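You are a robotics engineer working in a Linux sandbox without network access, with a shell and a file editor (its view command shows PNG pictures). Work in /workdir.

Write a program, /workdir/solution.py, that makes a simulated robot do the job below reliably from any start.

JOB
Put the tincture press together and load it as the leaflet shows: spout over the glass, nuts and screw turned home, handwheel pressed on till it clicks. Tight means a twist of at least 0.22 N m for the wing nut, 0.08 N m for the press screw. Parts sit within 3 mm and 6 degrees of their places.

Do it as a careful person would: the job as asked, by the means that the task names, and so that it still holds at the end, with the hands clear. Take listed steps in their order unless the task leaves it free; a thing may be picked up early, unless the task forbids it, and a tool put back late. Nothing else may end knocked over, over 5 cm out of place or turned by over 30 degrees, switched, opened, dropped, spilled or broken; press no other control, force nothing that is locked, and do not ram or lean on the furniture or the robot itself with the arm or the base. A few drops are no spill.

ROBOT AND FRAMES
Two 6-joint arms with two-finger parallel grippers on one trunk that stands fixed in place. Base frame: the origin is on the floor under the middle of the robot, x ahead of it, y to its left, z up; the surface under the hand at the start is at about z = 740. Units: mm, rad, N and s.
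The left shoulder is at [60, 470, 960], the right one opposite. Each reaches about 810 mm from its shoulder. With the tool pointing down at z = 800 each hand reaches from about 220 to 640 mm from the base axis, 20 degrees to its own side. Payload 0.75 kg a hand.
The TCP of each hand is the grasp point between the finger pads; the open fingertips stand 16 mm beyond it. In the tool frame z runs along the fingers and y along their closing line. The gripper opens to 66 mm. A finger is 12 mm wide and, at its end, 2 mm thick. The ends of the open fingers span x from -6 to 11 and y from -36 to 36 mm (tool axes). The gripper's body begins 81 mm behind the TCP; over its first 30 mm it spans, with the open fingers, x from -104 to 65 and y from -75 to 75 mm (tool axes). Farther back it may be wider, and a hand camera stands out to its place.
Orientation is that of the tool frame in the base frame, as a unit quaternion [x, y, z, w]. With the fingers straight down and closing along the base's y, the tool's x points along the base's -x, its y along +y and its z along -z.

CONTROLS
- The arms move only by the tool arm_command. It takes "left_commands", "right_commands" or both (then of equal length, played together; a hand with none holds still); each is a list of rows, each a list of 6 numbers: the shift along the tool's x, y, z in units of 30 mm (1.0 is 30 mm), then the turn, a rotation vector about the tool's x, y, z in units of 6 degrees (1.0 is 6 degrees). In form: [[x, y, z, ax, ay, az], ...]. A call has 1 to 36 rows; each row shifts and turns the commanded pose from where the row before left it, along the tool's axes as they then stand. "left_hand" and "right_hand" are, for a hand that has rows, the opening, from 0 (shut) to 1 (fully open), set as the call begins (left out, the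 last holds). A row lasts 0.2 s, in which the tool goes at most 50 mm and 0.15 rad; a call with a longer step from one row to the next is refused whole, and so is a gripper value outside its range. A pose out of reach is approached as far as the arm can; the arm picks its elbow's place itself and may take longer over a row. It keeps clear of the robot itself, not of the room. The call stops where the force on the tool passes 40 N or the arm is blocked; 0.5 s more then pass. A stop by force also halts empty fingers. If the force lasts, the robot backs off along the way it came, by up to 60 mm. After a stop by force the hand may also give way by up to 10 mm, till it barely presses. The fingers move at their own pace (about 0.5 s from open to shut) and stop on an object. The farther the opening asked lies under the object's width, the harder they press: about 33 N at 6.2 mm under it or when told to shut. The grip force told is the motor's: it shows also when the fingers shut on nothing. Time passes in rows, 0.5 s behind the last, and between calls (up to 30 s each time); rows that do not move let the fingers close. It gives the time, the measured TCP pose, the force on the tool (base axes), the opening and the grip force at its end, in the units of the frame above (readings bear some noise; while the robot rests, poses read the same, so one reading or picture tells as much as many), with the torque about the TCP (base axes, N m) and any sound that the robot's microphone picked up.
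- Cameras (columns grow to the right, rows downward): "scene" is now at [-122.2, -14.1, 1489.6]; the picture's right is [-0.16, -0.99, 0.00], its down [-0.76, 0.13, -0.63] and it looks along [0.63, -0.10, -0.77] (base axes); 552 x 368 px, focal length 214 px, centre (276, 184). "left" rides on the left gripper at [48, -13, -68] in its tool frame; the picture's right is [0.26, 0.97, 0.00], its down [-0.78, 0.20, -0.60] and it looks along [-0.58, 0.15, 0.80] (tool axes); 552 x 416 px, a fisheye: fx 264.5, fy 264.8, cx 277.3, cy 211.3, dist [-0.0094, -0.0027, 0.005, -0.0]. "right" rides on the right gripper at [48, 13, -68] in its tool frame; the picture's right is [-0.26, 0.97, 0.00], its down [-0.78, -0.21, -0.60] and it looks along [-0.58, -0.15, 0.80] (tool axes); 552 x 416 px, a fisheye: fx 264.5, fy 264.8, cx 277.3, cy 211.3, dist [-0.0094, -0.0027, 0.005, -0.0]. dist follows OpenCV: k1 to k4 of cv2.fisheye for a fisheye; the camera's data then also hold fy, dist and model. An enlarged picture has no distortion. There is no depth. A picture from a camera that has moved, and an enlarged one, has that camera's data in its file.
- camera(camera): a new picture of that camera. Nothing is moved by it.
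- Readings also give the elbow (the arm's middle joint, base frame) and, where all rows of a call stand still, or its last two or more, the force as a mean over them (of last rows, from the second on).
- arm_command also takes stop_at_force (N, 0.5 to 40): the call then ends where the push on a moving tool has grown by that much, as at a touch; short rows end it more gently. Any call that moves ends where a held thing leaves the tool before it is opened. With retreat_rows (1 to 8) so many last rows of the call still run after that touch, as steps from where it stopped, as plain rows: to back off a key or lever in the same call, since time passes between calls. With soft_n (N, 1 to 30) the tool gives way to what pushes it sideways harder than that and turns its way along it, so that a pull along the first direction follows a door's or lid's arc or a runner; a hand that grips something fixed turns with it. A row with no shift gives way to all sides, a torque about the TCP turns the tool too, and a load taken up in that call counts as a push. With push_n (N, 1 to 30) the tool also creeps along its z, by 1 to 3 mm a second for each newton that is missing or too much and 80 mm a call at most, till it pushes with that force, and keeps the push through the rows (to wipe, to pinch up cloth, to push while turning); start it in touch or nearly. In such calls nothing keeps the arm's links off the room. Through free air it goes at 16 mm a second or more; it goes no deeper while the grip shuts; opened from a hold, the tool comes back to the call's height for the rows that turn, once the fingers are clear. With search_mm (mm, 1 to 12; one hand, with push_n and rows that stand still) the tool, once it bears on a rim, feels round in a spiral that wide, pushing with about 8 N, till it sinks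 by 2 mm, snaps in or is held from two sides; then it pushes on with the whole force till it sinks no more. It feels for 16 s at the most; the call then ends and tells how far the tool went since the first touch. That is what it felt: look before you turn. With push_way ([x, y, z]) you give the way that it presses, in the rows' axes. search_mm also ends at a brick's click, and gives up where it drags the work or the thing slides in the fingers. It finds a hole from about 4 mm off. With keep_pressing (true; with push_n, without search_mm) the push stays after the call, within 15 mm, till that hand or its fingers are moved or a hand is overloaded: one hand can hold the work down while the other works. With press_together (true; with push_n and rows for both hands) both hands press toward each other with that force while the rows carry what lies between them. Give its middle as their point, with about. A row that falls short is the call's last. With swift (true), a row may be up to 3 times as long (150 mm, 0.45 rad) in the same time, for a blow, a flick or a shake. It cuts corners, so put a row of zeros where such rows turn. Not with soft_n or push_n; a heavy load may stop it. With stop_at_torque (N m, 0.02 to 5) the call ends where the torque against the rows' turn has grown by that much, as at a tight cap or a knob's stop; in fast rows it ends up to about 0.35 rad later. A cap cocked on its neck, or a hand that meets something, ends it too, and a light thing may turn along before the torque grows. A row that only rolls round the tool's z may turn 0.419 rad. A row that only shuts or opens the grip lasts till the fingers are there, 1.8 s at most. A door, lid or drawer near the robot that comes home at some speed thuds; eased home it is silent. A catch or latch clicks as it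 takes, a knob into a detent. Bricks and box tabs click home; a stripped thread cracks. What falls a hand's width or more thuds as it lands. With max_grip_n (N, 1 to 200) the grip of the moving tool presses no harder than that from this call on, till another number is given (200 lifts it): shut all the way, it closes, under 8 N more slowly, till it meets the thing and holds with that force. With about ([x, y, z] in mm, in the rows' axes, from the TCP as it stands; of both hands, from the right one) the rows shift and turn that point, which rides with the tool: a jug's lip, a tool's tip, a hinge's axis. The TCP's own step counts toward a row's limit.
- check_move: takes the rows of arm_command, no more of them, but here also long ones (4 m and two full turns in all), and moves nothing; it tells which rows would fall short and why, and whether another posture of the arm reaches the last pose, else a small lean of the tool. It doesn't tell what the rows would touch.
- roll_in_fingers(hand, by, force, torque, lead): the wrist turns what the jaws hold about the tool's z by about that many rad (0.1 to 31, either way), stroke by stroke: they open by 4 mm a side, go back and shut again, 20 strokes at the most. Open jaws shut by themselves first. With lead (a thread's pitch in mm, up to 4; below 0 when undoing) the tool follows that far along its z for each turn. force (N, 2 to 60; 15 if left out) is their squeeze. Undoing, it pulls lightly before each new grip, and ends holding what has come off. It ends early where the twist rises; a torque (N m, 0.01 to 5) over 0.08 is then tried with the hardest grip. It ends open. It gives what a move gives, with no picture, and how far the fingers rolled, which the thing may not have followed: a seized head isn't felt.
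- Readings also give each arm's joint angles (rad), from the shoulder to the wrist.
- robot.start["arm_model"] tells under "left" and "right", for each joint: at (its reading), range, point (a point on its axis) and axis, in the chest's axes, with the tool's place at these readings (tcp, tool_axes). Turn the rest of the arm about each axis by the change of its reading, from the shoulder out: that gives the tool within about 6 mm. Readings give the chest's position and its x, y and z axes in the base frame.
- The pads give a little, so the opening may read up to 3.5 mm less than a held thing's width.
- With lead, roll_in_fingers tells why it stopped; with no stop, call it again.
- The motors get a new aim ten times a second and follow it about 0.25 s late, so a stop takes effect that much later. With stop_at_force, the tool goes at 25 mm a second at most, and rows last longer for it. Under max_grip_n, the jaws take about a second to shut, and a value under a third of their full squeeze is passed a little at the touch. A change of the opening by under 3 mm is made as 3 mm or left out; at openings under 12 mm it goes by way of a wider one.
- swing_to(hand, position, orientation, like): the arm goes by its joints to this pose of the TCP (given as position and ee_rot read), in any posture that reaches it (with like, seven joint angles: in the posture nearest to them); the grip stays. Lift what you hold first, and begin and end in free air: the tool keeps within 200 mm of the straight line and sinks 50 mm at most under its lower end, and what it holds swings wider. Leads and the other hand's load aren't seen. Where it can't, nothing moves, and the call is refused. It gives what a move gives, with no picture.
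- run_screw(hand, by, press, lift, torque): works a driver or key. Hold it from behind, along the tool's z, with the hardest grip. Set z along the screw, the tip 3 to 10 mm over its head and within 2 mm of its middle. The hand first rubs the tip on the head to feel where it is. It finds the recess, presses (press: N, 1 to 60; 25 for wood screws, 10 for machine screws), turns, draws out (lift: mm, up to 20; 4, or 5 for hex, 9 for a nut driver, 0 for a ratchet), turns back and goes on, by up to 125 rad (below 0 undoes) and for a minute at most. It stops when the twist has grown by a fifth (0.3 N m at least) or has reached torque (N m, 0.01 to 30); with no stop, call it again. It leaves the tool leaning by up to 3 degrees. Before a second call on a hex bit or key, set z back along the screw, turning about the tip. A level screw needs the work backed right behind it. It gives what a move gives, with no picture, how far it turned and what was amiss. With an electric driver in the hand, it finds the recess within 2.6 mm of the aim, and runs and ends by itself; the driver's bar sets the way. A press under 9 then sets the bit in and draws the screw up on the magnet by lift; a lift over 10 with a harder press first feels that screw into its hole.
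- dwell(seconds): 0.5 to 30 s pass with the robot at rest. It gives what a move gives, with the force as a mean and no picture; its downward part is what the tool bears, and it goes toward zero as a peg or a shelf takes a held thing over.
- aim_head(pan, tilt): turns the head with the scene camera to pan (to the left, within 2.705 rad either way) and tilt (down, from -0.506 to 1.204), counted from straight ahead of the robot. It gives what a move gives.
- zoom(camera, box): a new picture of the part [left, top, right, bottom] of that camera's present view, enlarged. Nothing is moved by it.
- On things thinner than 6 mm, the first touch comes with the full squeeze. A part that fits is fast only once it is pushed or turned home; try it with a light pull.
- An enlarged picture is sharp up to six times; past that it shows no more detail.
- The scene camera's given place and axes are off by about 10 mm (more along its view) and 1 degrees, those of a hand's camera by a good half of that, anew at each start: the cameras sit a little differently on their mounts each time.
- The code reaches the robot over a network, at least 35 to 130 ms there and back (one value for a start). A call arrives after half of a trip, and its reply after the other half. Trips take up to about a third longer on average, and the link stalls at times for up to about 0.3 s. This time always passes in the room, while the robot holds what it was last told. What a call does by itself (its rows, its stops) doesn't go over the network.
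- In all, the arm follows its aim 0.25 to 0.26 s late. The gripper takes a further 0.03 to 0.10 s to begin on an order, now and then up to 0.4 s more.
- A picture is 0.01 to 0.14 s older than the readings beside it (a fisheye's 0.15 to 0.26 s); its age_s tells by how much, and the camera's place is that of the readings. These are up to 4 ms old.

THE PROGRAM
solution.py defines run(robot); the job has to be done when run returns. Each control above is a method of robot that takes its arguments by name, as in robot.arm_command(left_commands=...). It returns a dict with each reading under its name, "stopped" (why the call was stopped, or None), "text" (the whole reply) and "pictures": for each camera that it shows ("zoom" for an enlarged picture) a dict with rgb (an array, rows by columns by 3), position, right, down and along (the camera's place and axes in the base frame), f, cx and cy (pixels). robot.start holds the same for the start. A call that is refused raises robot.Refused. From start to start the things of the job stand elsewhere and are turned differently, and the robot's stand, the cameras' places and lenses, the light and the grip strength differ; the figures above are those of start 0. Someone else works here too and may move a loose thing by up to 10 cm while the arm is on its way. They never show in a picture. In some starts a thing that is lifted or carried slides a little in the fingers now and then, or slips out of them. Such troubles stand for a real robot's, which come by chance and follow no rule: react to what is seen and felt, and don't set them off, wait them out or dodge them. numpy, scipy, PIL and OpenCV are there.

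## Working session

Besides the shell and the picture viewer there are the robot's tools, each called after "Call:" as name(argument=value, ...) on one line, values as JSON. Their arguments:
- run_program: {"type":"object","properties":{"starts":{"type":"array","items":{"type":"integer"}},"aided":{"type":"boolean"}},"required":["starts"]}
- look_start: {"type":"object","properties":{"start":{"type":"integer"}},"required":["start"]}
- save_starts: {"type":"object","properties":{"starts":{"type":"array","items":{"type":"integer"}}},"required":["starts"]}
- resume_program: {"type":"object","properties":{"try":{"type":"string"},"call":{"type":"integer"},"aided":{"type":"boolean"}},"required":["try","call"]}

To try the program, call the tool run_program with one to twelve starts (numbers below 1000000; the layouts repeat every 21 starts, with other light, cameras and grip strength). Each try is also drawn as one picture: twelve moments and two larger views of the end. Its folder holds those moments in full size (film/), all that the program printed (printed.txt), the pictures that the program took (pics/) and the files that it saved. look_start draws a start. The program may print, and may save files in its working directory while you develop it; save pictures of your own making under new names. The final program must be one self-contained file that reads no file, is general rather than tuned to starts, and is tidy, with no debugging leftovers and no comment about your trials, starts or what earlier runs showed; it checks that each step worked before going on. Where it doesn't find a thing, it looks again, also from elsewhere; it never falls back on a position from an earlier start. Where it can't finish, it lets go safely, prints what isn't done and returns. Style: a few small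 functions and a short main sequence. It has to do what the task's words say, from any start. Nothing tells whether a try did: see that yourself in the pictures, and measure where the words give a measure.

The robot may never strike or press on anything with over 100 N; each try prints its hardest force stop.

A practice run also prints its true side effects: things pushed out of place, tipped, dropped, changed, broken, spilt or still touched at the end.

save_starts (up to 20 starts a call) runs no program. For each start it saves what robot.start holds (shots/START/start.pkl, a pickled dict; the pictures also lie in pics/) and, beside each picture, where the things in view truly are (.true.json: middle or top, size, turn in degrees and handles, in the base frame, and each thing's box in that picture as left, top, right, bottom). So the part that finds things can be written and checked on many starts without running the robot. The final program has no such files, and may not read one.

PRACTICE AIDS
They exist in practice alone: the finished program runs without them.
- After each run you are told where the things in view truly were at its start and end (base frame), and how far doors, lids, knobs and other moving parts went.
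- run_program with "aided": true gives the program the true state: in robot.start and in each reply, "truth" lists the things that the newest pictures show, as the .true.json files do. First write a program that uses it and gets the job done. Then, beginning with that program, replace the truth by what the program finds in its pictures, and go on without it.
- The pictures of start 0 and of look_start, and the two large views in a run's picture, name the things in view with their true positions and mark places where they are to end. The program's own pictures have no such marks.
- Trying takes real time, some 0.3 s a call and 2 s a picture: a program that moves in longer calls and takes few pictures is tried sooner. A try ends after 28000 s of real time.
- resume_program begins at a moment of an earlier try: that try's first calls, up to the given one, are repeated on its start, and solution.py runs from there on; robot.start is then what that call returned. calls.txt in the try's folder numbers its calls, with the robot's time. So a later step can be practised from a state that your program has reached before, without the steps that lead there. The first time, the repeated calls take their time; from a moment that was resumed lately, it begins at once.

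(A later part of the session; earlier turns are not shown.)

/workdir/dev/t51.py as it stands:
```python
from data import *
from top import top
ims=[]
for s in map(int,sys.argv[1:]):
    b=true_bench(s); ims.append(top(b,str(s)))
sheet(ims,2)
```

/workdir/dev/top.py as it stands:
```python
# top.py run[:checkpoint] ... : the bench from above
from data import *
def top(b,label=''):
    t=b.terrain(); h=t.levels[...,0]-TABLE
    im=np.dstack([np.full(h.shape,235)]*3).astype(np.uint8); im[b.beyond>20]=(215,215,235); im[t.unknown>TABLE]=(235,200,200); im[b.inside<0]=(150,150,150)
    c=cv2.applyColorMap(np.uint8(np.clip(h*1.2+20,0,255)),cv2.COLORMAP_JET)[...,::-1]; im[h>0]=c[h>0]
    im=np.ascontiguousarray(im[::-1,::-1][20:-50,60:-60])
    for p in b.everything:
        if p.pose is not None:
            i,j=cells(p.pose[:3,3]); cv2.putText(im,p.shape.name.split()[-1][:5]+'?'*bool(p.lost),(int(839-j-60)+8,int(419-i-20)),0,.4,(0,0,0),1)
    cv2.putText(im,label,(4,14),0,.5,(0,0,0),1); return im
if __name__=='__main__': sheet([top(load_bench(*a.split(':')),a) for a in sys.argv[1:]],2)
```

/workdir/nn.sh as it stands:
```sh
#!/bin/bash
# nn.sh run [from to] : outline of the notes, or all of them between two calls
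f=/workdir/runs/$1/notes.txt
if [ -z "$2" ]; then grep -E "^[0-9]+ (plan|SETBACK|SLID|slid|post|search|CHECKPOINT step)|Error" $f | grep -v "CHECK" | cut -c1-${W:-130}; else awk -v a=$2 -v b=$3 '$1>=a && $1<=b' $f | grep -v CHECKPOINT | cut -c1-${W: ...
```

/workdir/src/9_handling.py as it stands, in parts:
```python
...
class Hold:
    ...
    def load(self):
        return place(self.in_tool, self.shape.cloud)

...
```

```bash
cd /workdir/dev; grep -h "plan crossbar" ../runs/0{36,40}_*/notes.txt | cut -c1-120; python3 - <<'E'
import pickle,glob
for s in range(20):
    try: L=pickle.load(open('/tmp/plan%d.pkl'%s,'rb'))[3]
    except Exception as e: print(s,e); continue
    print(s,[l[14:] for l in L if 'plan crossbar' in l])
E
python3 t51.py 16 20
```

```text
95 plan crossbar right [ 334.4 -155.9] goal [ 362. -228.  740.] cost 0+0+0 tilt 0.00
479 plan crossbar right [ 362.3 -228.6] goal [325.2 -51.  916.5] cost 1+0+0 tilt 0.00
580 plan crossbar right [ 389.  -336.6] goal [348.1 -42.7 915.5] cost 1+2+0 tilt 0.01
95 plan crossbar left [327.6  85. ] goal [354. 344. 740.] cost 2+2+5 tilt 0.20
417 plan crossbar left [351.7 346.1] goal [359.3  79.2 915.4] cost 5+2+0 tilt 0.21
133 plan crossbar right [ 325.9 -300.7] goal [ 452. -434.  740.] cost 2+2+0 tilt 0.20
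418 plan crossbar right [ 451.7 -432.6] goal [ 342.  -103.3  914.3] cost 0+0+0 tilt 0.01
125 plan crossbar right [494.4 -34.3] goal [ 534. -132.  740.] cost 5+5+6 tilt 0.40
553 plan crossbar right [ 535.3 -129.8] goal [328.1  30.8 914.3] cost 3+6+0 tilt 0.20
146 plan crossbar right [ 402.4 -352.1] goal [ 506. -364.  740.] cost 1+0+3 tilt 0.00
547 plan crossbar right [ 505.5 -362.9] goal [ 424.7 -220.8  915. ] cost 1+0+0 tilt 0.01
74 plan crossbar right [ 338.5 -119.1] goal [270. 106. 740.] cost 5+10+12 tilt 0.40
440 plan crossbar right [272.1 110.1] goal [ 371.1 -143.5  914.1] cost 7+5+0 tilt 0.40
511 plan crossbar right [ 652.8 -211.8] goal [329.9 -47.1 915. ] cost 13+8+0 tilt 0.60
141 plan crossbar right [ 686.4 -188.7]  [350.  -4. 740.] cost 30+16+130 tilt 0.55
109 plan crossbar right [ 554.9 -172.9] goal [ 554. -170.  740.] cost 2+2+100 tilt 0.20
157 plan crossbar right [ 552.8 -168.9] goal [ 560. -164.  740.] cost 2+2+100 tilt 0.20
263 plan crossbar right [ 560.7 -164.1] goal [506. -34. 740.] cost 13+13+30 tilt 0.39
435 plan crossbar left [506.3 -33.8] goal [340.5  85.  915.1] cost 23+7+0 tilt 0.60
456 plan crossbar left [500.5 -29.2] goal [340.5  85.  915.1] cost 39+7+0 tilt 0.60
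0 ['right [ 332. -155.] goal [ 348. -236.  740.] cost 0+0+0 tilt 0.00', 'right [ 348. -236.] goal [312. -45. 915.] cost 0+0+0 tilt 0.00']
1 ['right [ 416. -110.] goal [ 402. -112.  740.] cost 3+1+15 tilt 0.00', 'right [ 402. -112.] goal [329.  85. 915.] cost 6+9+0 tilt 0.40']
2 ['right [ 390. -330.] goal [337.  35. 915.] cost 5+5+0 tilt 0.40']
3 ['right [ 289. -197.] goal [294.  35. 915.] cost 3+3+0 tilt 0.20']
4 ['left [328.  85.] goal [356. 342. 740.] cost 2+2+5 tilt 0.20', 'left [356. 342.] goal [353.  98. 915.] cost 2+2+0 tilt 0.20']
5 ['right [ 323. -304.] goal [434. -50. 740.] cost 15+19+1 tilt 0.40', 'right [434. -50.] goal [ 453. -252.  915.] cost 1+0+0 tilt 0.00']
6 ['right [ 570. -203.]  [362.   0. 740.] cost 2+2+30 tilt 0.20', 'left [362.   0.] goal [436. 378. 740.] cost 0+5+0 tilt 0.00', 'left [436. 378.] goal [315.  92. 915.] cost 1+0+0 tilt 0.00']
7 ['right [483. -35.] goal [ 500. -132.  740.] cost 5+5+31 tilt 0.40', 'right [ 500. -132.] goal [348. -45. 915.] cost 2+0+0 tilt 0.00']
8 ['right [ 664. -267.]  [376.  12. 740.] cost 15+13+25 tilt 0.40', 'left [376.  12.] goal [474. 350. 740.] cost 0+0+0 tilt 0.00', 'left [474. 350.] goal [320.  45. 915.] cost 0+0+0 tilt 0.00']
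9 ['right [ 553. -329.] goal [ 546. -362.  740.] cost 13+13+0 tilt 0.40', 'right [ 546. -362.] goal [ 355. -113.  915.] cost 0+0+0 tilt 0.00']
10 ['right [ 399. -349.] goal [300.  35. 915.] cost 2+4+0 tilt 0.20']
11 ['left [ 340. -118.] goal [440. 196. 740.] cost 15+15+6 tilt 0.55', 'left [440. 196.] goal [294. -35. 915.] cost 2+3+0 tilt 0.20']
12 ['right [ 655. -215.] goal [322. -45. 915.] cost 13+7+0 tilt 0.60']
13 ['left [645. 116.] goal [522. 366. 740.] cost 55+21+0 tilt 0.55', 'left [522. 366.] goal [374.  92. 915.] cost 0+0+0 tilt 0.00']
14 ['left [543. 149.] goal [448. 321. 915.] cost 5+2+0 tilt 0.20']
15 ['right [ 420. -229.] goal [ 532. -306.  740.] cost 9+0+0 tilt 0.00', 'right [ 532. -306.] goal [ 335. -112.  915.] cost 0+0+0 tilt 0.00']
16 ['right [ 681. -192.]  [308. -60. 740.] cost 28+16+141 tilt 0.55', 'left [308. -60.] goal [308. 226. 740.] cost 16+1+100 tilt 0.00', 'left [308. 226.] goal [396. 304. 740.] cost 1+0+100 tilt 0.00', 'left [396. 304.] goal [396.  72. 740.] cost 0+1+10 tilt 0.00', 'right [396.  72.] goal [ 366. -154.  915.] cost 5+5+0 tilt 0.40']
17 ['right [ 555. -178.] goal [311.  46. 915.] cost 5+5+0 tilt 0.40']
18 ['right [ 439. -107.]  [344.  -4. 740.] cost 7+5+43 tilt 0.20', 'left [344.  -4.] goal [432. 362. 740.] cost 2+9+6 tilt 0.00', 'left [432. 362.] goal [304. -35. 915.] cost 2+4+0 tilt 0.20']
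19 ['right [ 598. -157.] goal [341. -45. 915.] cost 5+5+0 tilt 0.40']Traceback (most recent call last):
  File "/workdir/dev/t51.py", line 5, in <module>
    b=true_bench(s); ims.append(top(b,str(s)))
  File "/workdir/dev/data.py", line 64, in true_bench
    r=Stub(); r.start=pickle.load(open('/workdir/shots/%s/start.pkl'%s,'rb')); b=Bench(r)
                                  ~~~~^^^^^^^^^^^^^^^^^^^^^^^^^^^^^^^^^^^^^^
FileNotFoundError: [Errno 2] No such file or directory: '/workdir/shots/20/start.pkl'
```

View /workdir/pics/a.png

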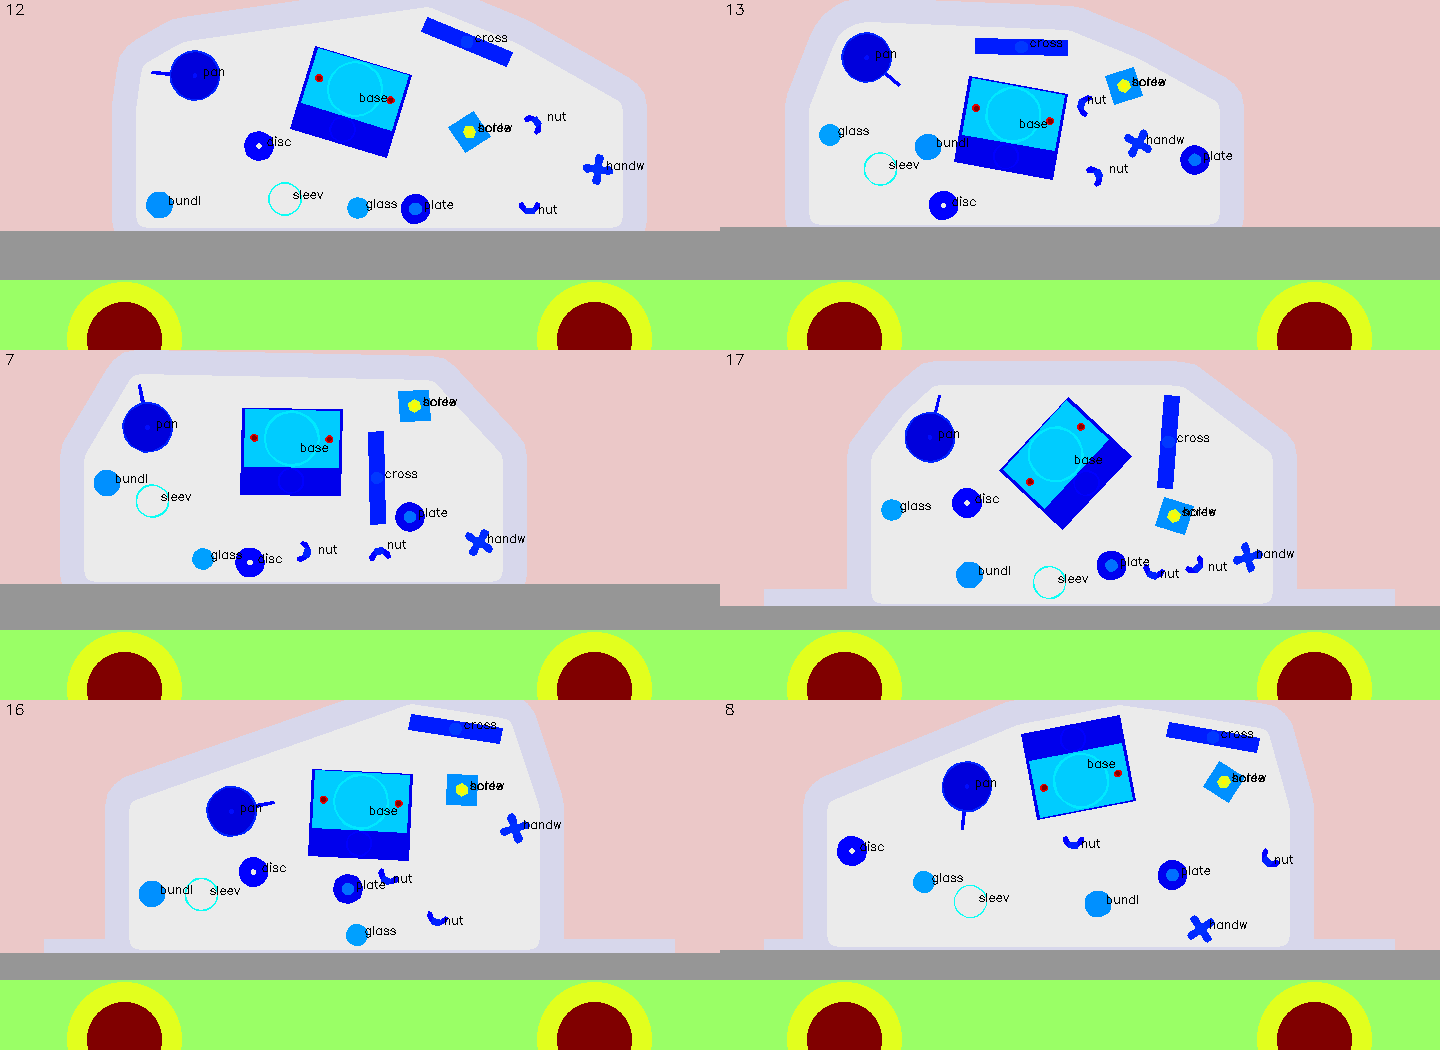

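```bash
cd /workdir; W=200 ./nn.sh 040_start58 141 152; grep -H -A9 -E "plan crossbar.*tilt 0.(55|70)" runs/0*/notes.txt | grep -E "plan crossbar|hand|SETBACK" | cut -c1-170 | head -40; cat dev/lg.py; python3 dev/lg.py 040_start58 145 151 | cut -c1-250
```

```text
141 measure plate right 0.80 [-0.8  0.4 -1.2  0.2 -0.1  0. ] 
141 plan crossbar right [ 686.4 -188.7]  [350.  -4. 740.] cost 30+16+130 tilt 0.55
143 measure crossbar right 0.92 [-1.   1.9 -2.2  0.1 -0.5  0. ] 
145 measure crossbar right 0.88 [-0.2 -0.3 -0.2 -0.1  0.1 -0. ] 
146 at [-1.8  0.9  0.1 -0.2 -0.   0.1] [-9.4 -3.9  2.4]
149 hand crossbar 0.82 gap 23.5 [ 2.9 -0.2 -0.1 -0.4 -0.8  0. ]
150 SETBACK the right arm was stopped: stopped in row 8 (right hand): the held thing left the tool; the commanded pose is now the measured one
runs/031_start13/notes.txt:529 plan crossbar left [642.1 119.5]  [564. 166. 740.] cost 9+7+33 tilt 0.55
runs/031_start13/notes.txt-541 hand crossbar 0.75 0.76 gap 21.9 [-1.   0.9  0.7  2.5  0.4 -4.3]
runs/031_start13/notes.txt-544 hand crossbar 0.78 0.81 gap 21.9 [-1.3  1.   0.9  2.5  1.1 -4.5]
runs/031_start13/notes.txt-551 plan crossbar left [567.  161.4] goal [350.7  87.7 916.6] cost 8+2+0 tilt 0.21
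runs/033_start20/notes.txt:496 plan crossbar right [ 670.3 -157.1]  [ 602. -154.  740.] cost 13+9+37 tilt 0.55
runs/033_start20/notes.txt-507 hand crossbar 0.74 0.74 gap 22.0 [-0.4 -0.9  0.6 -3.1 -1.4 -5.2]
runs/033_start20/notes.txt-509 hand crossbar 0.77 0.77 gap 22.0 [-0.3 -1.   0.5 -3.4 -1.3 -5.3]
runs/033_start20/notes.txt-516 plan crossbar right [ 604.6 -150.4] goal [361.4 -82.7 914.9] cost 8+5+0 tilt 0.40
runs/035_start21/notes.txt:90 plan crossbar left [ 334.6 -155.1] goal [524. 180. 740.] cost 11+7+0 tilt 0.55
runs/035_start21/notes.txt-98 SETBACK the crossbar is not in the hand as it should be
runs/035_start21/notes.txt:107 plan crossbar left [ 334.6 -164.7] goal [526. 214. 740.] cost 12+8+0 tilt 0.70
runs/035_start21/notes.txt-118 SETBACK the crossbar is not in the hand as it should be
runs/035_start21/notes.txt-126 plan crossbar left [ 333.1 -163.9] goal [516. 230. 740.] cost 12+10+0 tilt 0.69
runs/035_start34/notes.txt:711 plan crossbar left [641.3 120.1]  [358.  10. 740.] cost 10+7+27 tilt 0.55
runs/035_start34/notes.txt-721 hand crossbar 0.68 gap 21.8 [ 1.9  0.2  1.6  2.4 -0.   4.4]
runs/035_start34/notes.txt-722 SETBACK the left arm was stopped: stopped in row 4 (left hand): the held thing left the tool; the commanded pose is now the measured one
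runs/035_start34/notes.txt:729 plan crossbar left [633.4 118.3]  [360.  14. 740.] cost 8+7+29 tilt 0.55
runs/035_start34/notes.txt-739 hand crossbar 0.69 gap 21.8 [ 0.4  0.6 -0.1  2.1 -1.3 -3.9]
runs/035_start34/notes.txt-742 hand crossbar 0.75 gap 21.8 [ 0.2  0.6 -0.1  2.3 -1.  -4.2]
runs/035_start34/notes.txt-750 plan crossbar right [359.2  11.5] goal [ 403.5 -176.9  915.5] cost 3+0+0 tilt 0.01
runs/040_start58/notes.txt:141 plan crossbar right [ 686.4 -188.7]  [350.  -4. 740.] cost 30+16+130 tilt 0.55
runs/040_start58/notes.txt-149 hand crossbar 0.82 gap 23.5 [ 2.9 -0.2 -0.1 -0.4 -0.8  0. ]
runs/040_start58/notes.txt-150 SETBACK the right arm was stopped: stopped in row 8 (right hand): the held thing left the tool; the commanded pose is now the measured one
# lg.py run from to : the calls in between
from data import *
run='/workdir/runs/'+sys.argv[1]
log=pickle.load(open(run+'/log.pkl','rb')); st=pickle.load(open(run+'/state.pkl','rb')); off=st['call']-(len(log)-1)
for i,(n,kw,o) in enumerate(log):
    if int(sys.argv[2])<=i+off<=int(sys.argv[3]) and n not in('zoom','camera','start'):
        h='left' if 'left_commands' in kw else 'right'; rows=np.array(kw.get(h+'_commands',[[0]*6]))
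        heard=[l for l in o['text'].splitlines() if 'heard' in l]
        print(i+off,h[0],len(rows),'path %.0f'%(30*norm(rows[:,:3],axis=1).sum()),{k:v for k,v in kw.items() if 'commands' not in k} or '','t',o['time'],np.array(o[h+'_position']),np.array(o[h+'_force']),o[h+'_finger_gap'],np.array(o[h+'_joint angles'])[[0,1,3,4,5,6]] if os.environ.get('Q') else '',(o['stopped'] or '')[:int(os.environ.get('W',90))],*heard)
146 r 4 path 12  t 421.6 [ 682.1 -196.8  774.5] [-9.4 -3.9  2.4] 45.5  
147 r 3 path 0 {'max_grip_n': 200, 'right_hand': 0.0} t 423.0 [ 684.2 -196.3  775. ] [-9.6 -4.   3.3] 23.5  
148 r 10 path 64  t 425.6 [ 677.7 -199.5  806.1] [-0.3 -0.6 -6.7] 23.5  
150 r 25 path 772  t 428.3 [ 652.4 -200.6 1001.2] [-10.3  -5.   -2.3] 0.0  stopped in row 8 (right hand): the held thing left the tool; the commanded pose is now the heard: thud
151 l 3 path 0 {'max_grip_n': 200, 'left_hand': 1.0} t 429.6 [ 281.8  466.1 1078.7] [ 1.8 -0.3  1.6] 65.8  
```

```bash
cd /workdir; python3 - <<'E'
import pickle,glob,os,re
for d in sorted(glob.glob('runs/0[2-4]*_start*')):
    try: L=pickle.load(open(d+'/log.pkl','rb')); N=open(d+'/notes.txt').read().splitlines(); off=pickle.load(open(d+'/state.pkl','rb'))['call']-(len(L)-1)
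    except Exception as e: continue
    ev=[]
    for i,(n,kw,o) in enumerate(L):
        t=o.get('text','')
        if 'left the tool' in t or ('heard' in t and 'thud' in t):
            h='left' if 'left_commands' in kw else 'right'
            pl=[l for l in N if re.match(r'\d+ plan ',l) and int(l.split()[0])<=i+off]
            ev.append('%d %s z%.0f %s %s'%(i+off,' '.join(pl[-1].split()[2:4]) if pl else '?',o[h+'_position'][2],'left' if 'left the tool' in t else '','thud' if 'thud' in t else ''))
    picks=sum(1 for n,kw,o in L if kw.get('max_grip_n') and (kw.get('left_hand')==0 or kw.get('right_hand')==0))
    if len(L)>200 or ev: print(d[5:],len(L),picks,ev)
E
```

```text
030_start0 594 12 ['391 crossbar right z944 left ']
030_start14 454 11 []
030_start2 255 5 []
030_start5 445 7 []
031_start13 877 22 ['474 bundle left z1014  thud']
031_start14 679 17 []
031_start2 544 10 ['319 bundle left z913  thud']
031_start8 824 24 []
032_start0 278 0 []
032_start1 285 0 []
032_start13 286 0 []
032_start2 287 0 []
032_start20 281 0 []
032_start3 292 0 []
032_start5 288 0 []
032_start8 280 0 []
033_start0 834 18 []
033_start1 377 8 []
033_start13 557 19 []
033_start2 1156 29 ['143 wing nut z763 left ']
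033_start20 1006 28 ['142 wing nut z805 left ', '665 wing nut z857 left ']
033_start3 635 12 ['513 wing nut z956 left ']
033_start4 680 12 []
033_start5 739 19 []
033_start6 210 1 []
033_start8 970 25 []
035_start21 465 15 ['97 crossbar left z776 left ', '118 crossbar left z795 left ']
035_start22 747 20 []
035_start23 812 45 []
035_start24 806 22 []
035_start25 455 14 []
035_start26 529 13 ['424 wing nut z757  thud', '425 wing nut z801  thud']
035_start27 770 21 ['618 wing nut z953 left ']
035_start28 1003 34 []
035_start30 864 21 []
035_start34 1121 37 ['587 bundle left z823 left ', '722 crossbar left z834 left ']
036_start21 218 4 ['108 ? z766 left ', '144 ? z758 left ']
036_start22 534 21 ['282 ? z806 left ', '486 wing nut z792 left ', '528 wing nut z787 left ']
036_start23 432 17 []
036_start27 565 20 ['163 wing nut z756 left ', '323 wing nut z763 left ']
036_start28 199 4 ['152 ? z804  thud', '153 ? z852  thud']
036_start30 244 7 ['95 ? z758 left ']
036_start34 152 2 ['103 ? z796 left ']
040_start42 896 23 ['150 wing nut z765 left ']
040_start44 1016 28 []
040_start46 870 22 ['207 wing nut z764 left ']
040_start47 849 22 []
040_start49 1029 27 ['160 wing nut z769 left ', '218 wing nut z766 left ']
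040_start52 1009 28 ['278 wing nut z762 left ', '314 wing nut z879 left ']
040_start53 1013 26 ['942 handwheel right z1003  thud']
040_start54 924 26 []
040_start58 435 4 ['150 crossbar right z1001 left thud']
040_start59 880 25 ['212 wing nut z758 left ', '448 crossbar left z807 left ']
```

```bash
cd /workdir; W=150 ./nn.sh 040_start53 800 835 | grep -v " turn \| more "; echo; W=150 ./nn.sh 040_start53 905 1013 | grep -v " turn \| more "
```

```text
803 measure base right 0.78 [-0.2 -0.2 -0.5 -0.1  0.2  0.1] 
804 measure press screw right 0.84 [-0.1 -0.8 -1.2 -0.  -0.3  2.8] [84.1 74.1 73.1 73.1 73.1]
804 SITS press screw [ 0.6 -1.2  0.3  0. ] -1.2
804 SITS press screw [ 0.6 -1.2  0.3  0. ] -1.2
806 measure base right 0.92 [ 0.3  0.   0.6  0.1 -0.2 -0. ] 
807 measure press screw right 0.69 [ -0.1   0.3  -2.3  -0.3  -0.1 119.1] [68.1 67.9 67.3 66.7 66.7]
807 measure press screw right 0.68 [-0.3 -0.4 -0.4 -0.2  0.2  0.1] 
807 SITS handwheel [273.8 236.4   0.2   2.4] -240.4
807 plan handwheel right [ 324.2 -413.5] goal [ 370.9 -142.   982.8] cost 2+4+0 tilt 0.20
810 measure handwheel right 0.86 [-1.2 -0.9 -3.5  0.2  0.1  0.4] 
812 measure handwheel right 0.87 [-0.3  0.1  0.3  0.2 -0.2  0.1] 
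813 at [-0.9  0.3 -0.7  0.2 -0.4 -0.3] [2.3 0.5 2.5]
816 hand handwheel 0.81 gap 56.9 [ 0.8 -0.1 -0.3  0.  -0.1  0.4]
818 hand handwheel 0.81 gap 56.9 [ 1.  -0.1 -0.6  0.1  0.2  0.7]
819 measure base right 0.85 [ 0.   0.5 -0.2 -0.2 -0.  -0.1] 
819 off [ 0.4 -0.8 14.6  0.2  0.5 -0.2]
822 hand handwheel 0.76 gap 56.9 [ 0.8 -0.1 -0.3 -0.1 -0.5  0.4]
823 measure base right 0.80 [ 0.  -0.  -0.1 -0.  -0.  -0. ] 
823 off [ 0.1 -0.1 -1.2  0.4 -0.7  0.2]
824 depth 0.5 [ 0.3 -0.2  9.1] [ 2.1  3.  13.4]
825 search [-1.6 -6.2  7.6] [ 2.4  4.6 11.6] : [-2.3, -5.4, -0.1]
826 depth 0.5 [-0.4 -1.9  8.6] [-3.6 -5.  15. ]
827 search [ -1.  -13.7   0.4] [0.7 0.3 2.5] : [-0.6, -11.8, -7.8]
831 measure base right 0.80 [0.3 1.1 0.4 0.3 0.2 0.4] 
832 measure handwheel right 0.26 [  3.5  -6.9  -1.4  -0.1  -0.  -10.8] 
832 SETBACK the handwheel is not where it was

907 measure base right 0.82 [ 0.6 -0.4  1.2  0.  -0.  -0.1] 
908 measure press screw right 0.80 [ -0.7   0.5  -0.1  -0.2  -0.2 179.9] [79.8 79.8 70.8 70.8 69.7]
908 measure press screw right 0.82 [-0.2 -0.2 -0.  -0.1  0.1  0.1] 
908 SITS handwheel [140.  246.3   0.3  21.5] -250.3
908 plan handwheel right [ 313.3 -271.1] goal [ 370.8 -142.1  983.5] cost 8+2+0 tilt 0.00
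910 measure handwheel right 0.66 [ 0.1  0.2  0.1  0.1  0.4 -0.2] 
912 measure handwheel right 0.64 [ 0.1 -0.3  0.4  0.   0.2 -0.1] 
913 at [-0.6  0.6 -2.1 -0.3 -0.2 -0. ] [-1.5 -3.3  6.2]
916 hand handwheel 0.52 gap 56.9 [ 1.   0.  -0.2 -0.6 -0.7 -0.4]
918 hand handwheel 0.55 gap 56.9 [ 0.8 -0.2  0.3 -0.8  0.  -0.1]
919 measure base right 0.76 [-0.3  0.7 -1.3  0.   0.1  0.1] 
919 off [-0.3 -0.9 14.3  0.9 -0.  -0.5]
922 hand handwheel 0.59 gap 56.9 [ 0.8 -0.2  0.1 -0.9  0.2 -0.1]
923 measure base right 0.75 [ 0.3 -0.3  0.   0.   0.  -0.1] 
923 off [-0.1  0.4 -0.4  0.5  0.1  0.3]
924 depth 0.6 [-0.3  0.4  2.9] [-0.1 -1.7  5.3]
928 measure base right 0.77 [-0.6 -0.1  0.2  0.   0.   0.1] 
929 measure handwheel right 0.58 [-1.3  0.3 -2.   0.   0.   0.3] 
929 SITS handwheel [ 1.8 -4.9  0.5  0.5] 0.9
929 SITS handwheel [ 1.8 -4.9  0.5  0.5] 0.9
931 measure handwheel right 0.72 [ 0.2  0.2 -0.2  0.  -0.2  0.2] 
935 press 18 [-0.5  6.8  5.5] roll -0.017 aim -0.020 [ 5.4  5.9 15.7] tq 0.06 gap 0.0 t 2205.6 
936 press 24 [-20.2  20.1 -14.3] roll -0.017 aim -0.020 [-3.2  5.6  8.5] tq 0.03 gap 0.0 t 2207.1 
937 press 30 [-23.8  24.1 -26.7] roll -0.017 aim -0.020 [-4.9  7.8 22.2] tq -0.07 gap 0.0 t 2208.8 
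938 press 30 [-29.8  27.  -43.3] roll -0.017 aim -0.020 [-10.5   6.9  23.2] tq -0.14 gap 0.0 t 2210.4 
942 SETBACK the handwheel does not click
949 measure base right 0.93 [ 0.  -0.6  0.8 -0.1 -0.2 -0.1] 
950 measure press screw right 0.56 [ 0.9  0.9 -0.1  0.1 -0.   0.3] [56. 44. 40. 40. 28.]
950 measure press screw right 0.56 [ 0.1  0.2 -0.   0.1 -0.  -0.2] 
950 SITS handwheel [ 1.7 -4.7  0.6  0.6] 0.7
950 SITS handwheel [ 1.7 -4.7  0.6  0.6] 0.7
952 measure handwheel right 0.15 [ 5.4  3.8 -6.5  0.1 -0.   4.6] 
952 SETBACK the handwheel is not where it was
957 measure base left 0.88 [-0.5 -0.2 -0.5 -0.2  0.1  0.2] 
958 measure handwheel left 0.11 [ 0.6  4.6  1.4 -0.   0.  -6.6] 
961 measure base right 0.82 [ 1.   1.9 -0.4  0.3 -0.  -0.2] 
962 measure handwheel right 0.26 [ 1.1 -8.8 -0.8  0.  -0.  10.8] 
965 measure base left 0.86 [-0.4 -1.7  0.9 -0.3 -0.1  0.1] 
966 measure handwheel left 0.20 [-4.8  5.5 -0.2 -0.   0.1 10.7] 
975 measure handwheel right 0.82 [-0.3 -1.  -1.1 -0.1  0.   8.9] 
975 measure handwheel right 0.84 [-0.  -0.   0.  -0.2  0.1  0. ] 
977 measure base right 0.86 [ 0.2  0.4  0.2  0.2  0.  -0.1] 
978 measure press screw right 0.82 [-1.7  0.3  0.7  0.   0.4  0.3] [82.5 79.8 61.4 61.4 55.3]
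978 measure press screw right 0.84 [-0.4  0.2 -0.4  0.1  0.2 -0.1] 
978 SITS handwheel [190.2 238.8   0.2  41. ] -242.8
978 plan handwheel right [ 352.4 -333. ] goal [ 371.2 -142.1  983.5] cost 6+5+0 tilt 0.01
980 measure handwheel right 0.84 [ 0.3 -0.7  0.3  0.2 -0.1 -0.2] 
982 measure handwheel right 0.85 [-0.1 -0.1 -0.3  0.2 -0.1 -0. ] 
983 at [ 0.4 -0.2 -0.6  0.1 -0.1 -0. ] [-0.5  0.4  2.2]
986 hand handwheel 0.89 gap 56.9 [-0.5 -0.1 -0.  -0.1 -0.6  0. ]
989 hand handwheel 0.78 gap 56.9 [-0.4 -0.  -0.4 -0.1 -0.6  0.1]
990 measure base right 0.86 [-0.2  0.7 -0.5  0.1  0.1  0.1] 
990 off [ 2.2 -0.4 13.9 -0.2 -0.4 -0.3]
992 hand handwheel 0.82 gap 56.9 [-0.3 -0.  -0.5 -0.  -0.7  0. ]
993 measure base right 0.85 [ 0.1  0.1 -0.4  0.  -0.1 -0. ] 
993 off [-0.9  0.1 -0.3  0.   0.4  0.3]
994 depth 0.7 [-0.5  1.4  8.2] [ 1.3  0.5 14.8]
995 search [-1.   0.2  1.1] [0.4 1.  3.1] : [-1.0, -1.0, -6.8]
999 measure base right 0.86 [ 0.1 -1.1  1.3 -0.4  0.  -0.1] 
1000 measure handwheel right 0.77 [-0.   1.1 -1.8 -0.1  0.2  0.2] 
1000 SITS handwheel [ 0.1 -3.3  0.2  0.2] -0.7
1000 SITS handwheel [ 0.1 -3.3  0.2  0.2] -0.7
1002 measure handwheel right 0.81 [-0.   0.1 -0.7 -0.   0.2  0.1] 
1006 press 18 [ 0.1 -0.2  0.9] roll -2.632 aim -2.635 [ 0.3 -1.8 18.1] tq 0.01 gap 0.0 t 2352.2 
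1007 press 24 [-0.1 -0.5  0.2] roll -2.632 aim -2.635 [-0.9 -2.8 27.4] tq 0.06 gap 0.0 t 2353.8  heard: snap
1011 SITS handwheel [ 0.2 -1.3  0.2  0.3] -1.3
1011 SITS handwheel [ 0.2 -1.3  0.2  0.3] -1.3
```

```bash
cd /workdir; for s in 42 44 46 47 49 52 54 59; do echo == $s; c=$(grep "CHECKPOINT step12" runs/040_start$s/notes.txt | cut -d' ' -f1); W=120 ./nn.sh 040_start$s $((c-3)) 2000 | grep -E "screw|search|depth|SETBACK|press|SITS| at " ; done | cut -c1-120
```

```text
== 42
856 measure press screw right 0.90 [ 1.5  0.8 -1.4  0.1 -0.1  2.2] [90.4 89.4 73.1 73.1 72.1]
856 SITS press screw [ 0.5 -1.4  0.1  0. ] -1.4
856 SITS press screw [ 0.5 -1.4  0.1  0. ] -1.4
859 measure press screw right 0.84 [   0.2    0.5   -1.4    0.1    0.3 -180. ] [82.6 80.7 69.7 69.1 68.2]
859 measure press screw right 0.83 [-0.1 -0.4 -0.3 -0.2  0.1  0.1] 
859 SITS handwheel [300.4 237.    0.2  42.7] -241.0
867 at [-1.5 -0.   0.7  0.  -0.1 -0.1] [-1.  -0.1  2.7]
878 depth 0.5 [-0.8  0.3  2.4] [-2.3 -4.7  1.5]
883 SITS handwheel [ 0.6 -3.9  0.5  0.1] 2.1
883 SITS handwheel [ 0.6 -3.9  0.5  0.1] 2.1
889 press 18 [-0.2  0.6 -0.4] roll -2.037 aim -2.038 [ 0.5  2.  15.4] tq 0.07 gap 0.0 t 2245.6 
890 press 24 [-0.2  0.4 -1.2] roll -2.032 aim -2.033 [-0.8 -2.  26.4] tq 0.12 gap 0.0 t 2247.2  heard: snap
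894 SITS handwheel [1.7 2.1 0.5 0.1] 2.1
894 SITS handwheel [1.7 2.1 0.5 0.1] 2.1
== 44
975 measure press screw right 0.85 [-0.2  0.1 -1.8  0.1  0.2  2.6] [83.8 81.9 69.5 69.5 69.5]
975 SITS press screw [ 0.6 -1.8  0.1  0. ] -1.8
975 SITS press screw [ 0.6 -1.8  0.1  0. ] -1.8
978 measure press screw right 0.77 [ 0.5 -0.4 -2.2 -0.2 -0.1  2. ] [74.8 67.  66.  65.4 65.1]
978 measure press screw right 0.80 [ 0.1 -0.5 -0.5 -0.3 -0.1  0.2] 
978 SITS handwheel [201.1 237.3   0.1  13.1] -241.3
986 at [-1.1 -0.   0.8  0.2 -0.3 -0.2] [-2.  -1.5  1.4]
998 depth 1.4 [0.7 0.3 2. ] [7.3 8.6 3. ]
1003 SITS handwheel [ 0.3 -4.5  0.4  0.4] 0.5
1003 SITS handwheel [ 0.3 -4.5  0.4  0.4] 0.5
1009 press 18 [-0.8  0.2  0.5] roll -2.564 aim -2.560 [ 1.   1.3 15.8] tq 0.00 gap 0.0 t 2518.8 
1010 press 24 [-0.5 -0.5 -0.7] roll -2.559 aim -2.555 [-2.1 -4.3 26. ] tq 0.09 gap 0.0 t 2520.4  heard: snap
1014 SITS handwheel [1.5 0.8 0.5 0.6] 0.8
1014 SITS handwheel [1.5 0.8 0.5 0.6] 0.8
== 46
823 measure press screw left 0.79 [-0.4 -1.6 -0.5 -0.4  0.1  1.6] [79.  78.1 65.1 64.2 62.9]
823 SITS press screw [ 0.2 -0.5  0.7  0. ] -0.5
823 SITS press screw [ 0.2 -0.5  0.7  0. ] -0.5
826 measure press screw left 0.73 [-0.3 -0.3 -1.3  0.2  0.1  0.3] [73.4 71.3 62.5 61.1 60.7]
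826 measure press screw left 0.74 [-0.2  0.2 -0.4  0.2  0.1  0. ] 
826 SITS handwheel [237.4 236.9   0.4  19.1] -240.9
835 at [ 0.8  0.5 -1.2  0.   0.1 -0. ] [-2.8 -1.6  3.7]
849 depth 0.5 [-0.5 -0.   6.1] [3.7 8.3 3.2]
850 search [-0.2 -1.2  1.1] [-0.2  0.3  3.1] : [-0.2, -0.8, -5.7]
855 SITS handwheel [ 0.4 -4.5  1.8  0.1] 0.5
855 SITS handwheel [ 0.4 -4.5  1.8  0.1] 0.5
863 press 18 [-0.2  0.  -0.6] roll -2.566 aim -2.560 [ 1.7 -0.9 15.2] tq 0.01 gap 0.0 t 2093.6 
864 press 24 [ 0.3  0.9 -1.7] roll -2.566 aim -2.560 [-0.5  2.6 26.2] tq -0.06 gap 0.0 t 2095.2  heard: snap
868 SITS handwheel [0.6 0.6 1.4 0.1] 0.6
868 SITS handwheel [0.6 0.6 1.4 0.1] 0.6
== 47
809 measure press screw right 0.84 [  -0.4   -0.5   -0.8    0.1   -0.  -177.4] [81.9 81.  70.5 68.6 67.6]
809 SITS press screw [ 0.4 -0.8  0.4  0. ] -0.8
809 SITS press screw [ 0.4 -0.8  0.4  0. ] -0.8
812 measure press screw right 0.85 [ 0.1  0.6 -1.5  0.2  0.1 -0.2] [85.1 84.3 75.2 74.3 73. ]
812 measure press screw right 0.85 [-0.1  0.3 -0.1  0.2  0.1  0.1] 
812 SITS handwheel [260.  235.8   0.7  32.5] -239.8
819 at [ 1.  -1.  -0.3  0.2 -0.1 -0.4] [0.8 1.3 2.8]
831 depth 0.7 [ 0.5 -0.   1.2] [3.4 2.  3.6]
836 SITS handwheel [ 0.3 -4.9  0.5  0.3] 0.9
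836 SITS handwheel [ 0.3 -4.9  0.5  0.3] 0.9
842 press 18 [-0.2 -0.4 -0.2] roll 2.724 aim 2.727 [ 2.  -0.2 16. ] tq -0.04 gap 0.0 t 1991.8 
843 press 24 [-0.3 -1.1 -1.2] roll 2.726 aim 2.729 [ 1.  -3.2 25.9] tq 0.00 gap 0.0 t 1993.3  heard: snap
847 SITS handwheel [0.4 0.9 0.5 0.2] 0.9
847 SITS handwheel [0.4 0.9 0.5 0.2] 0.9
== 49
980 measure press screw left 0.85 [ 0.1  0.2 -0.2 -0.   0.1  1.6] [83.2 81.7 72.3 71.6 70.6]
980 SITS press screw [ 0.2 -0.2  0.5  0. ] -0.2
980 SITS press screw [ 0.2 -0.2  0.5  0. ] -0.2
983 measure press screw left 0.79 [ -0.1   0.4  -2.2  -0.2  -0.1 179.1] [78.  77.1 67.9 67.  66.1]
983 measure press screw left 0.76 [-0.3 -0.2 -0.3 -0.1  0.2  0. ] 
983 SITS handwheel [271.7 234.9   0.3  33.9] -238.9
992 at [-1.5  1.2  0.4  0.  -0.3  0.2] [1.  0.5 2. ]
1009 depth 0.5 [-0.2  0.3  1.6] [6.6 9.1 2.4]
1014 SITS handwheel [ 0.4 -4.6  0.4  0.5] 1.4
1014 SITS handwheel [ 0.4 -4.6  0.4  0.5] 1.4
1022 press 18 [-0.4 -0.5 -0.3] roll 2.620 aim 2.617 [ 1.1 -1.9 15.7] tq -0.09 gap 0.0 t 2533.1 
1023 press 24 [-0.5  0.2 -1.6] roll 2.616 aim 2.613 [-0.1  1.4 24.9] tq -0.08 gap 0.0 t 2534.7  heard: snap
1027 SITS handwheel [0.4 1.4 0.3 0.4] 1.4
1027 SITS handwheel [0.4 1.4 0.3 0.4] 1.4
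== 52
950 measure press screw right 0.90 [  -0.5    0.2   -1.2   -0.2    0.1 -177.9] [86.7 83.8 76.  75.  74.3]
950 SITS press screw [ 0.6 -1.2  0.4  0. ] -1.2
950 SITS press screw [ 0.6 -1.2  0.4  0. ] -1.2
953 measure press screw right 0.83 [   0.    -0.4   -1.4    0.     0.1 -178.9] [79.6 78.7 66.7 66.7 63.9]
953 measure press screw right 0.83 [ 0.  -0.1 -0.3 -0.1 -0.   0.2] 
953 SITS handwheel [284.3 236.9   0.2  10.8] -240.9
962 at [ -0.7  -0.6 -19.    0.1   0.1   0.4] [ 0.4 -1.8  2.1]
962 SETBACK the fingers did not get round the handwheel
970 measure press screw right 0.81 [ -0.4  -0.4   0.5  -0.2  -0.1 179.1] [78.1 78.1 71.8 71.8 70.9]
970 measure press screw right 0.81 [-0.4 -0.2  0.1 -0.1  0.2  0.1] 
970 SITS handwheel [288.7 233.6   0.4  10.2] -237.6
978 at [-0.7  0.1  0.1  0.1 -0.1  0. ] [0.1 0.8 2.1]
989 depth 2.1 [ 0.7 -0.4  5.4] [ 1.3 -0.8  4.7]
994 SITS handwheel [ 0.5 -4.6  0.2  0. ] 1.4
994 SITS handwheel [ 0.5 -4.6  0.2  0. ] 1.4
1002 press 18 [ 0.4 -0.1  0.1] roll -0.998 aim -0.993 [ 1.8 -0.3 20.7] tq 0.03 gap 0.0 t 2435.6 
1003 press 24 [-0.1 -0.4 -0.8] roll -0.998 aim -0.993 [-1.5 -1.9 27.2] tq 0.01 gap 0.0 t 2437.2  heard: snap
1007 SITS handwheel [0.6 0.6 0.4 0.1] 0.6
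1007 SITS handwheel [0.6 0.6 0.4 0.1] 0.6
== 54
882 measure press screw right 0.92 [  -0.1    1.4   -1.2   -0.1   -0.1 -177.9] [90.5 90.5 79.  79.  77.1]
882 SITS press screw [ 0.4 -1.2  0.2  0. ] -1.2
882 SITS press screw [ 0.4 -1.2  0.2  0. ] -1.2
885 measure press screw right 0.85 [-0.1 -0.4 -1.8  0.   0.   1. ] [84.1 82.4 70.1 68.5 68.5]
885 measure press screw right 0.82 [ 0.  -0.1 -0.4 -0.  -0.  -0.5] 
885 SITS handwheel [432.6 235.8   0.5  32.8] -239.8
892 at [ 0.4 -0.8  0.5  0.1 -0.1 -0.1] [ 1.3 -0.7  1.8]
905 depth 0.5 [0.3 0.6 1.4] [3.  2.9 3.9]
910 SITS handwheel [ 0.1 -4.9  0.2  0.1] 1.1
910 SITS handwheel [ 0.1 -4.9  0.2  0.1] 1.1
916 press 18 [-0.1  0.9  1.2] roll -0.712 aim -0.709 [ 1.1 -0.1 16.9] tq -0.10 gap 0.0 t 2118.6 
917 press 24 [0.4 0.7 0.3] roll -0.716 aim -0.713 [-1.1 -2.2 27.3] tq -0.12 gap 0.0 t 2120.2 
918 press 30 [ 0.9 -0.5 -0.4] roll -0.719 aim -0.716 [-1.9 -5.  33.7] tq -0.13 gap 0.0 t 2121.8  heard: snap
922 SITS handwheel [0.6 0.6 0.4 0.3] 0.6
922 SITS handwheel [0.6 0.6 0.4 0.3] 0.6
== 59
837 measure press screw left 0.91 [ 0.3  0.4 -1.3  0.1 -0.1  2.3] [91.3 91.3 78.1 77.9 77.1]
837 SITS press screw [ 0.3 -1.3  0.2  0. ] -1.3
837 SITS press screw [ 0.3 -1.3  0.2  0. ] -1.3
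840 measure press screw left 0.87 [ 0.1 -0.  -1.4  0.1 -0.1 -0.6] [85.7 85.  76.8 76.8 76.1]
840 measure press screw left 0.88 [ 0.1  0.2 -0.2  0.1 -0.1  0. ] 
840 SITS handwheel [418.6 236.6   0.5   0.1] -240.6
848 at [-1.1  0.5 -0.3 -0.1  0.  -0.1] [-4.3 -2.6  2.1]
859 depth 0.5 [-1.1  1.1  6.4] [3.  0.1 9.1]
860 search [-1.8 -0.5  0.7] [-2.3 -2.7  0.6] : [-0.9, -1.3, -5.7]
865 SITS handwheel [ 0.5 -3.8  1.3  0.3] -0.2
865 SITS handwheel [ 0.5 -3.8  1.3  0.3] -0.2
873 press 18 [-0.6 -0.5 -0.1] roll 2.714 aim 2.722 [ 1.3 -0.4 16.4] tq -0.05 gap 0.0 t 2032.7 
874 press 24 [-0.4 -0.1 -1.4] roll 2.714 aim 2.722 [-0.1  2.8 26.9] tq -0.09 gap 0.0 t 2034.3  heard: snap
878 SITS handwheel [ 0.4 -0.2  0.9  0.7] -0.2
878 SITS handwheel [ 0.4 -0.2  0.9  0.7] -0.2
```

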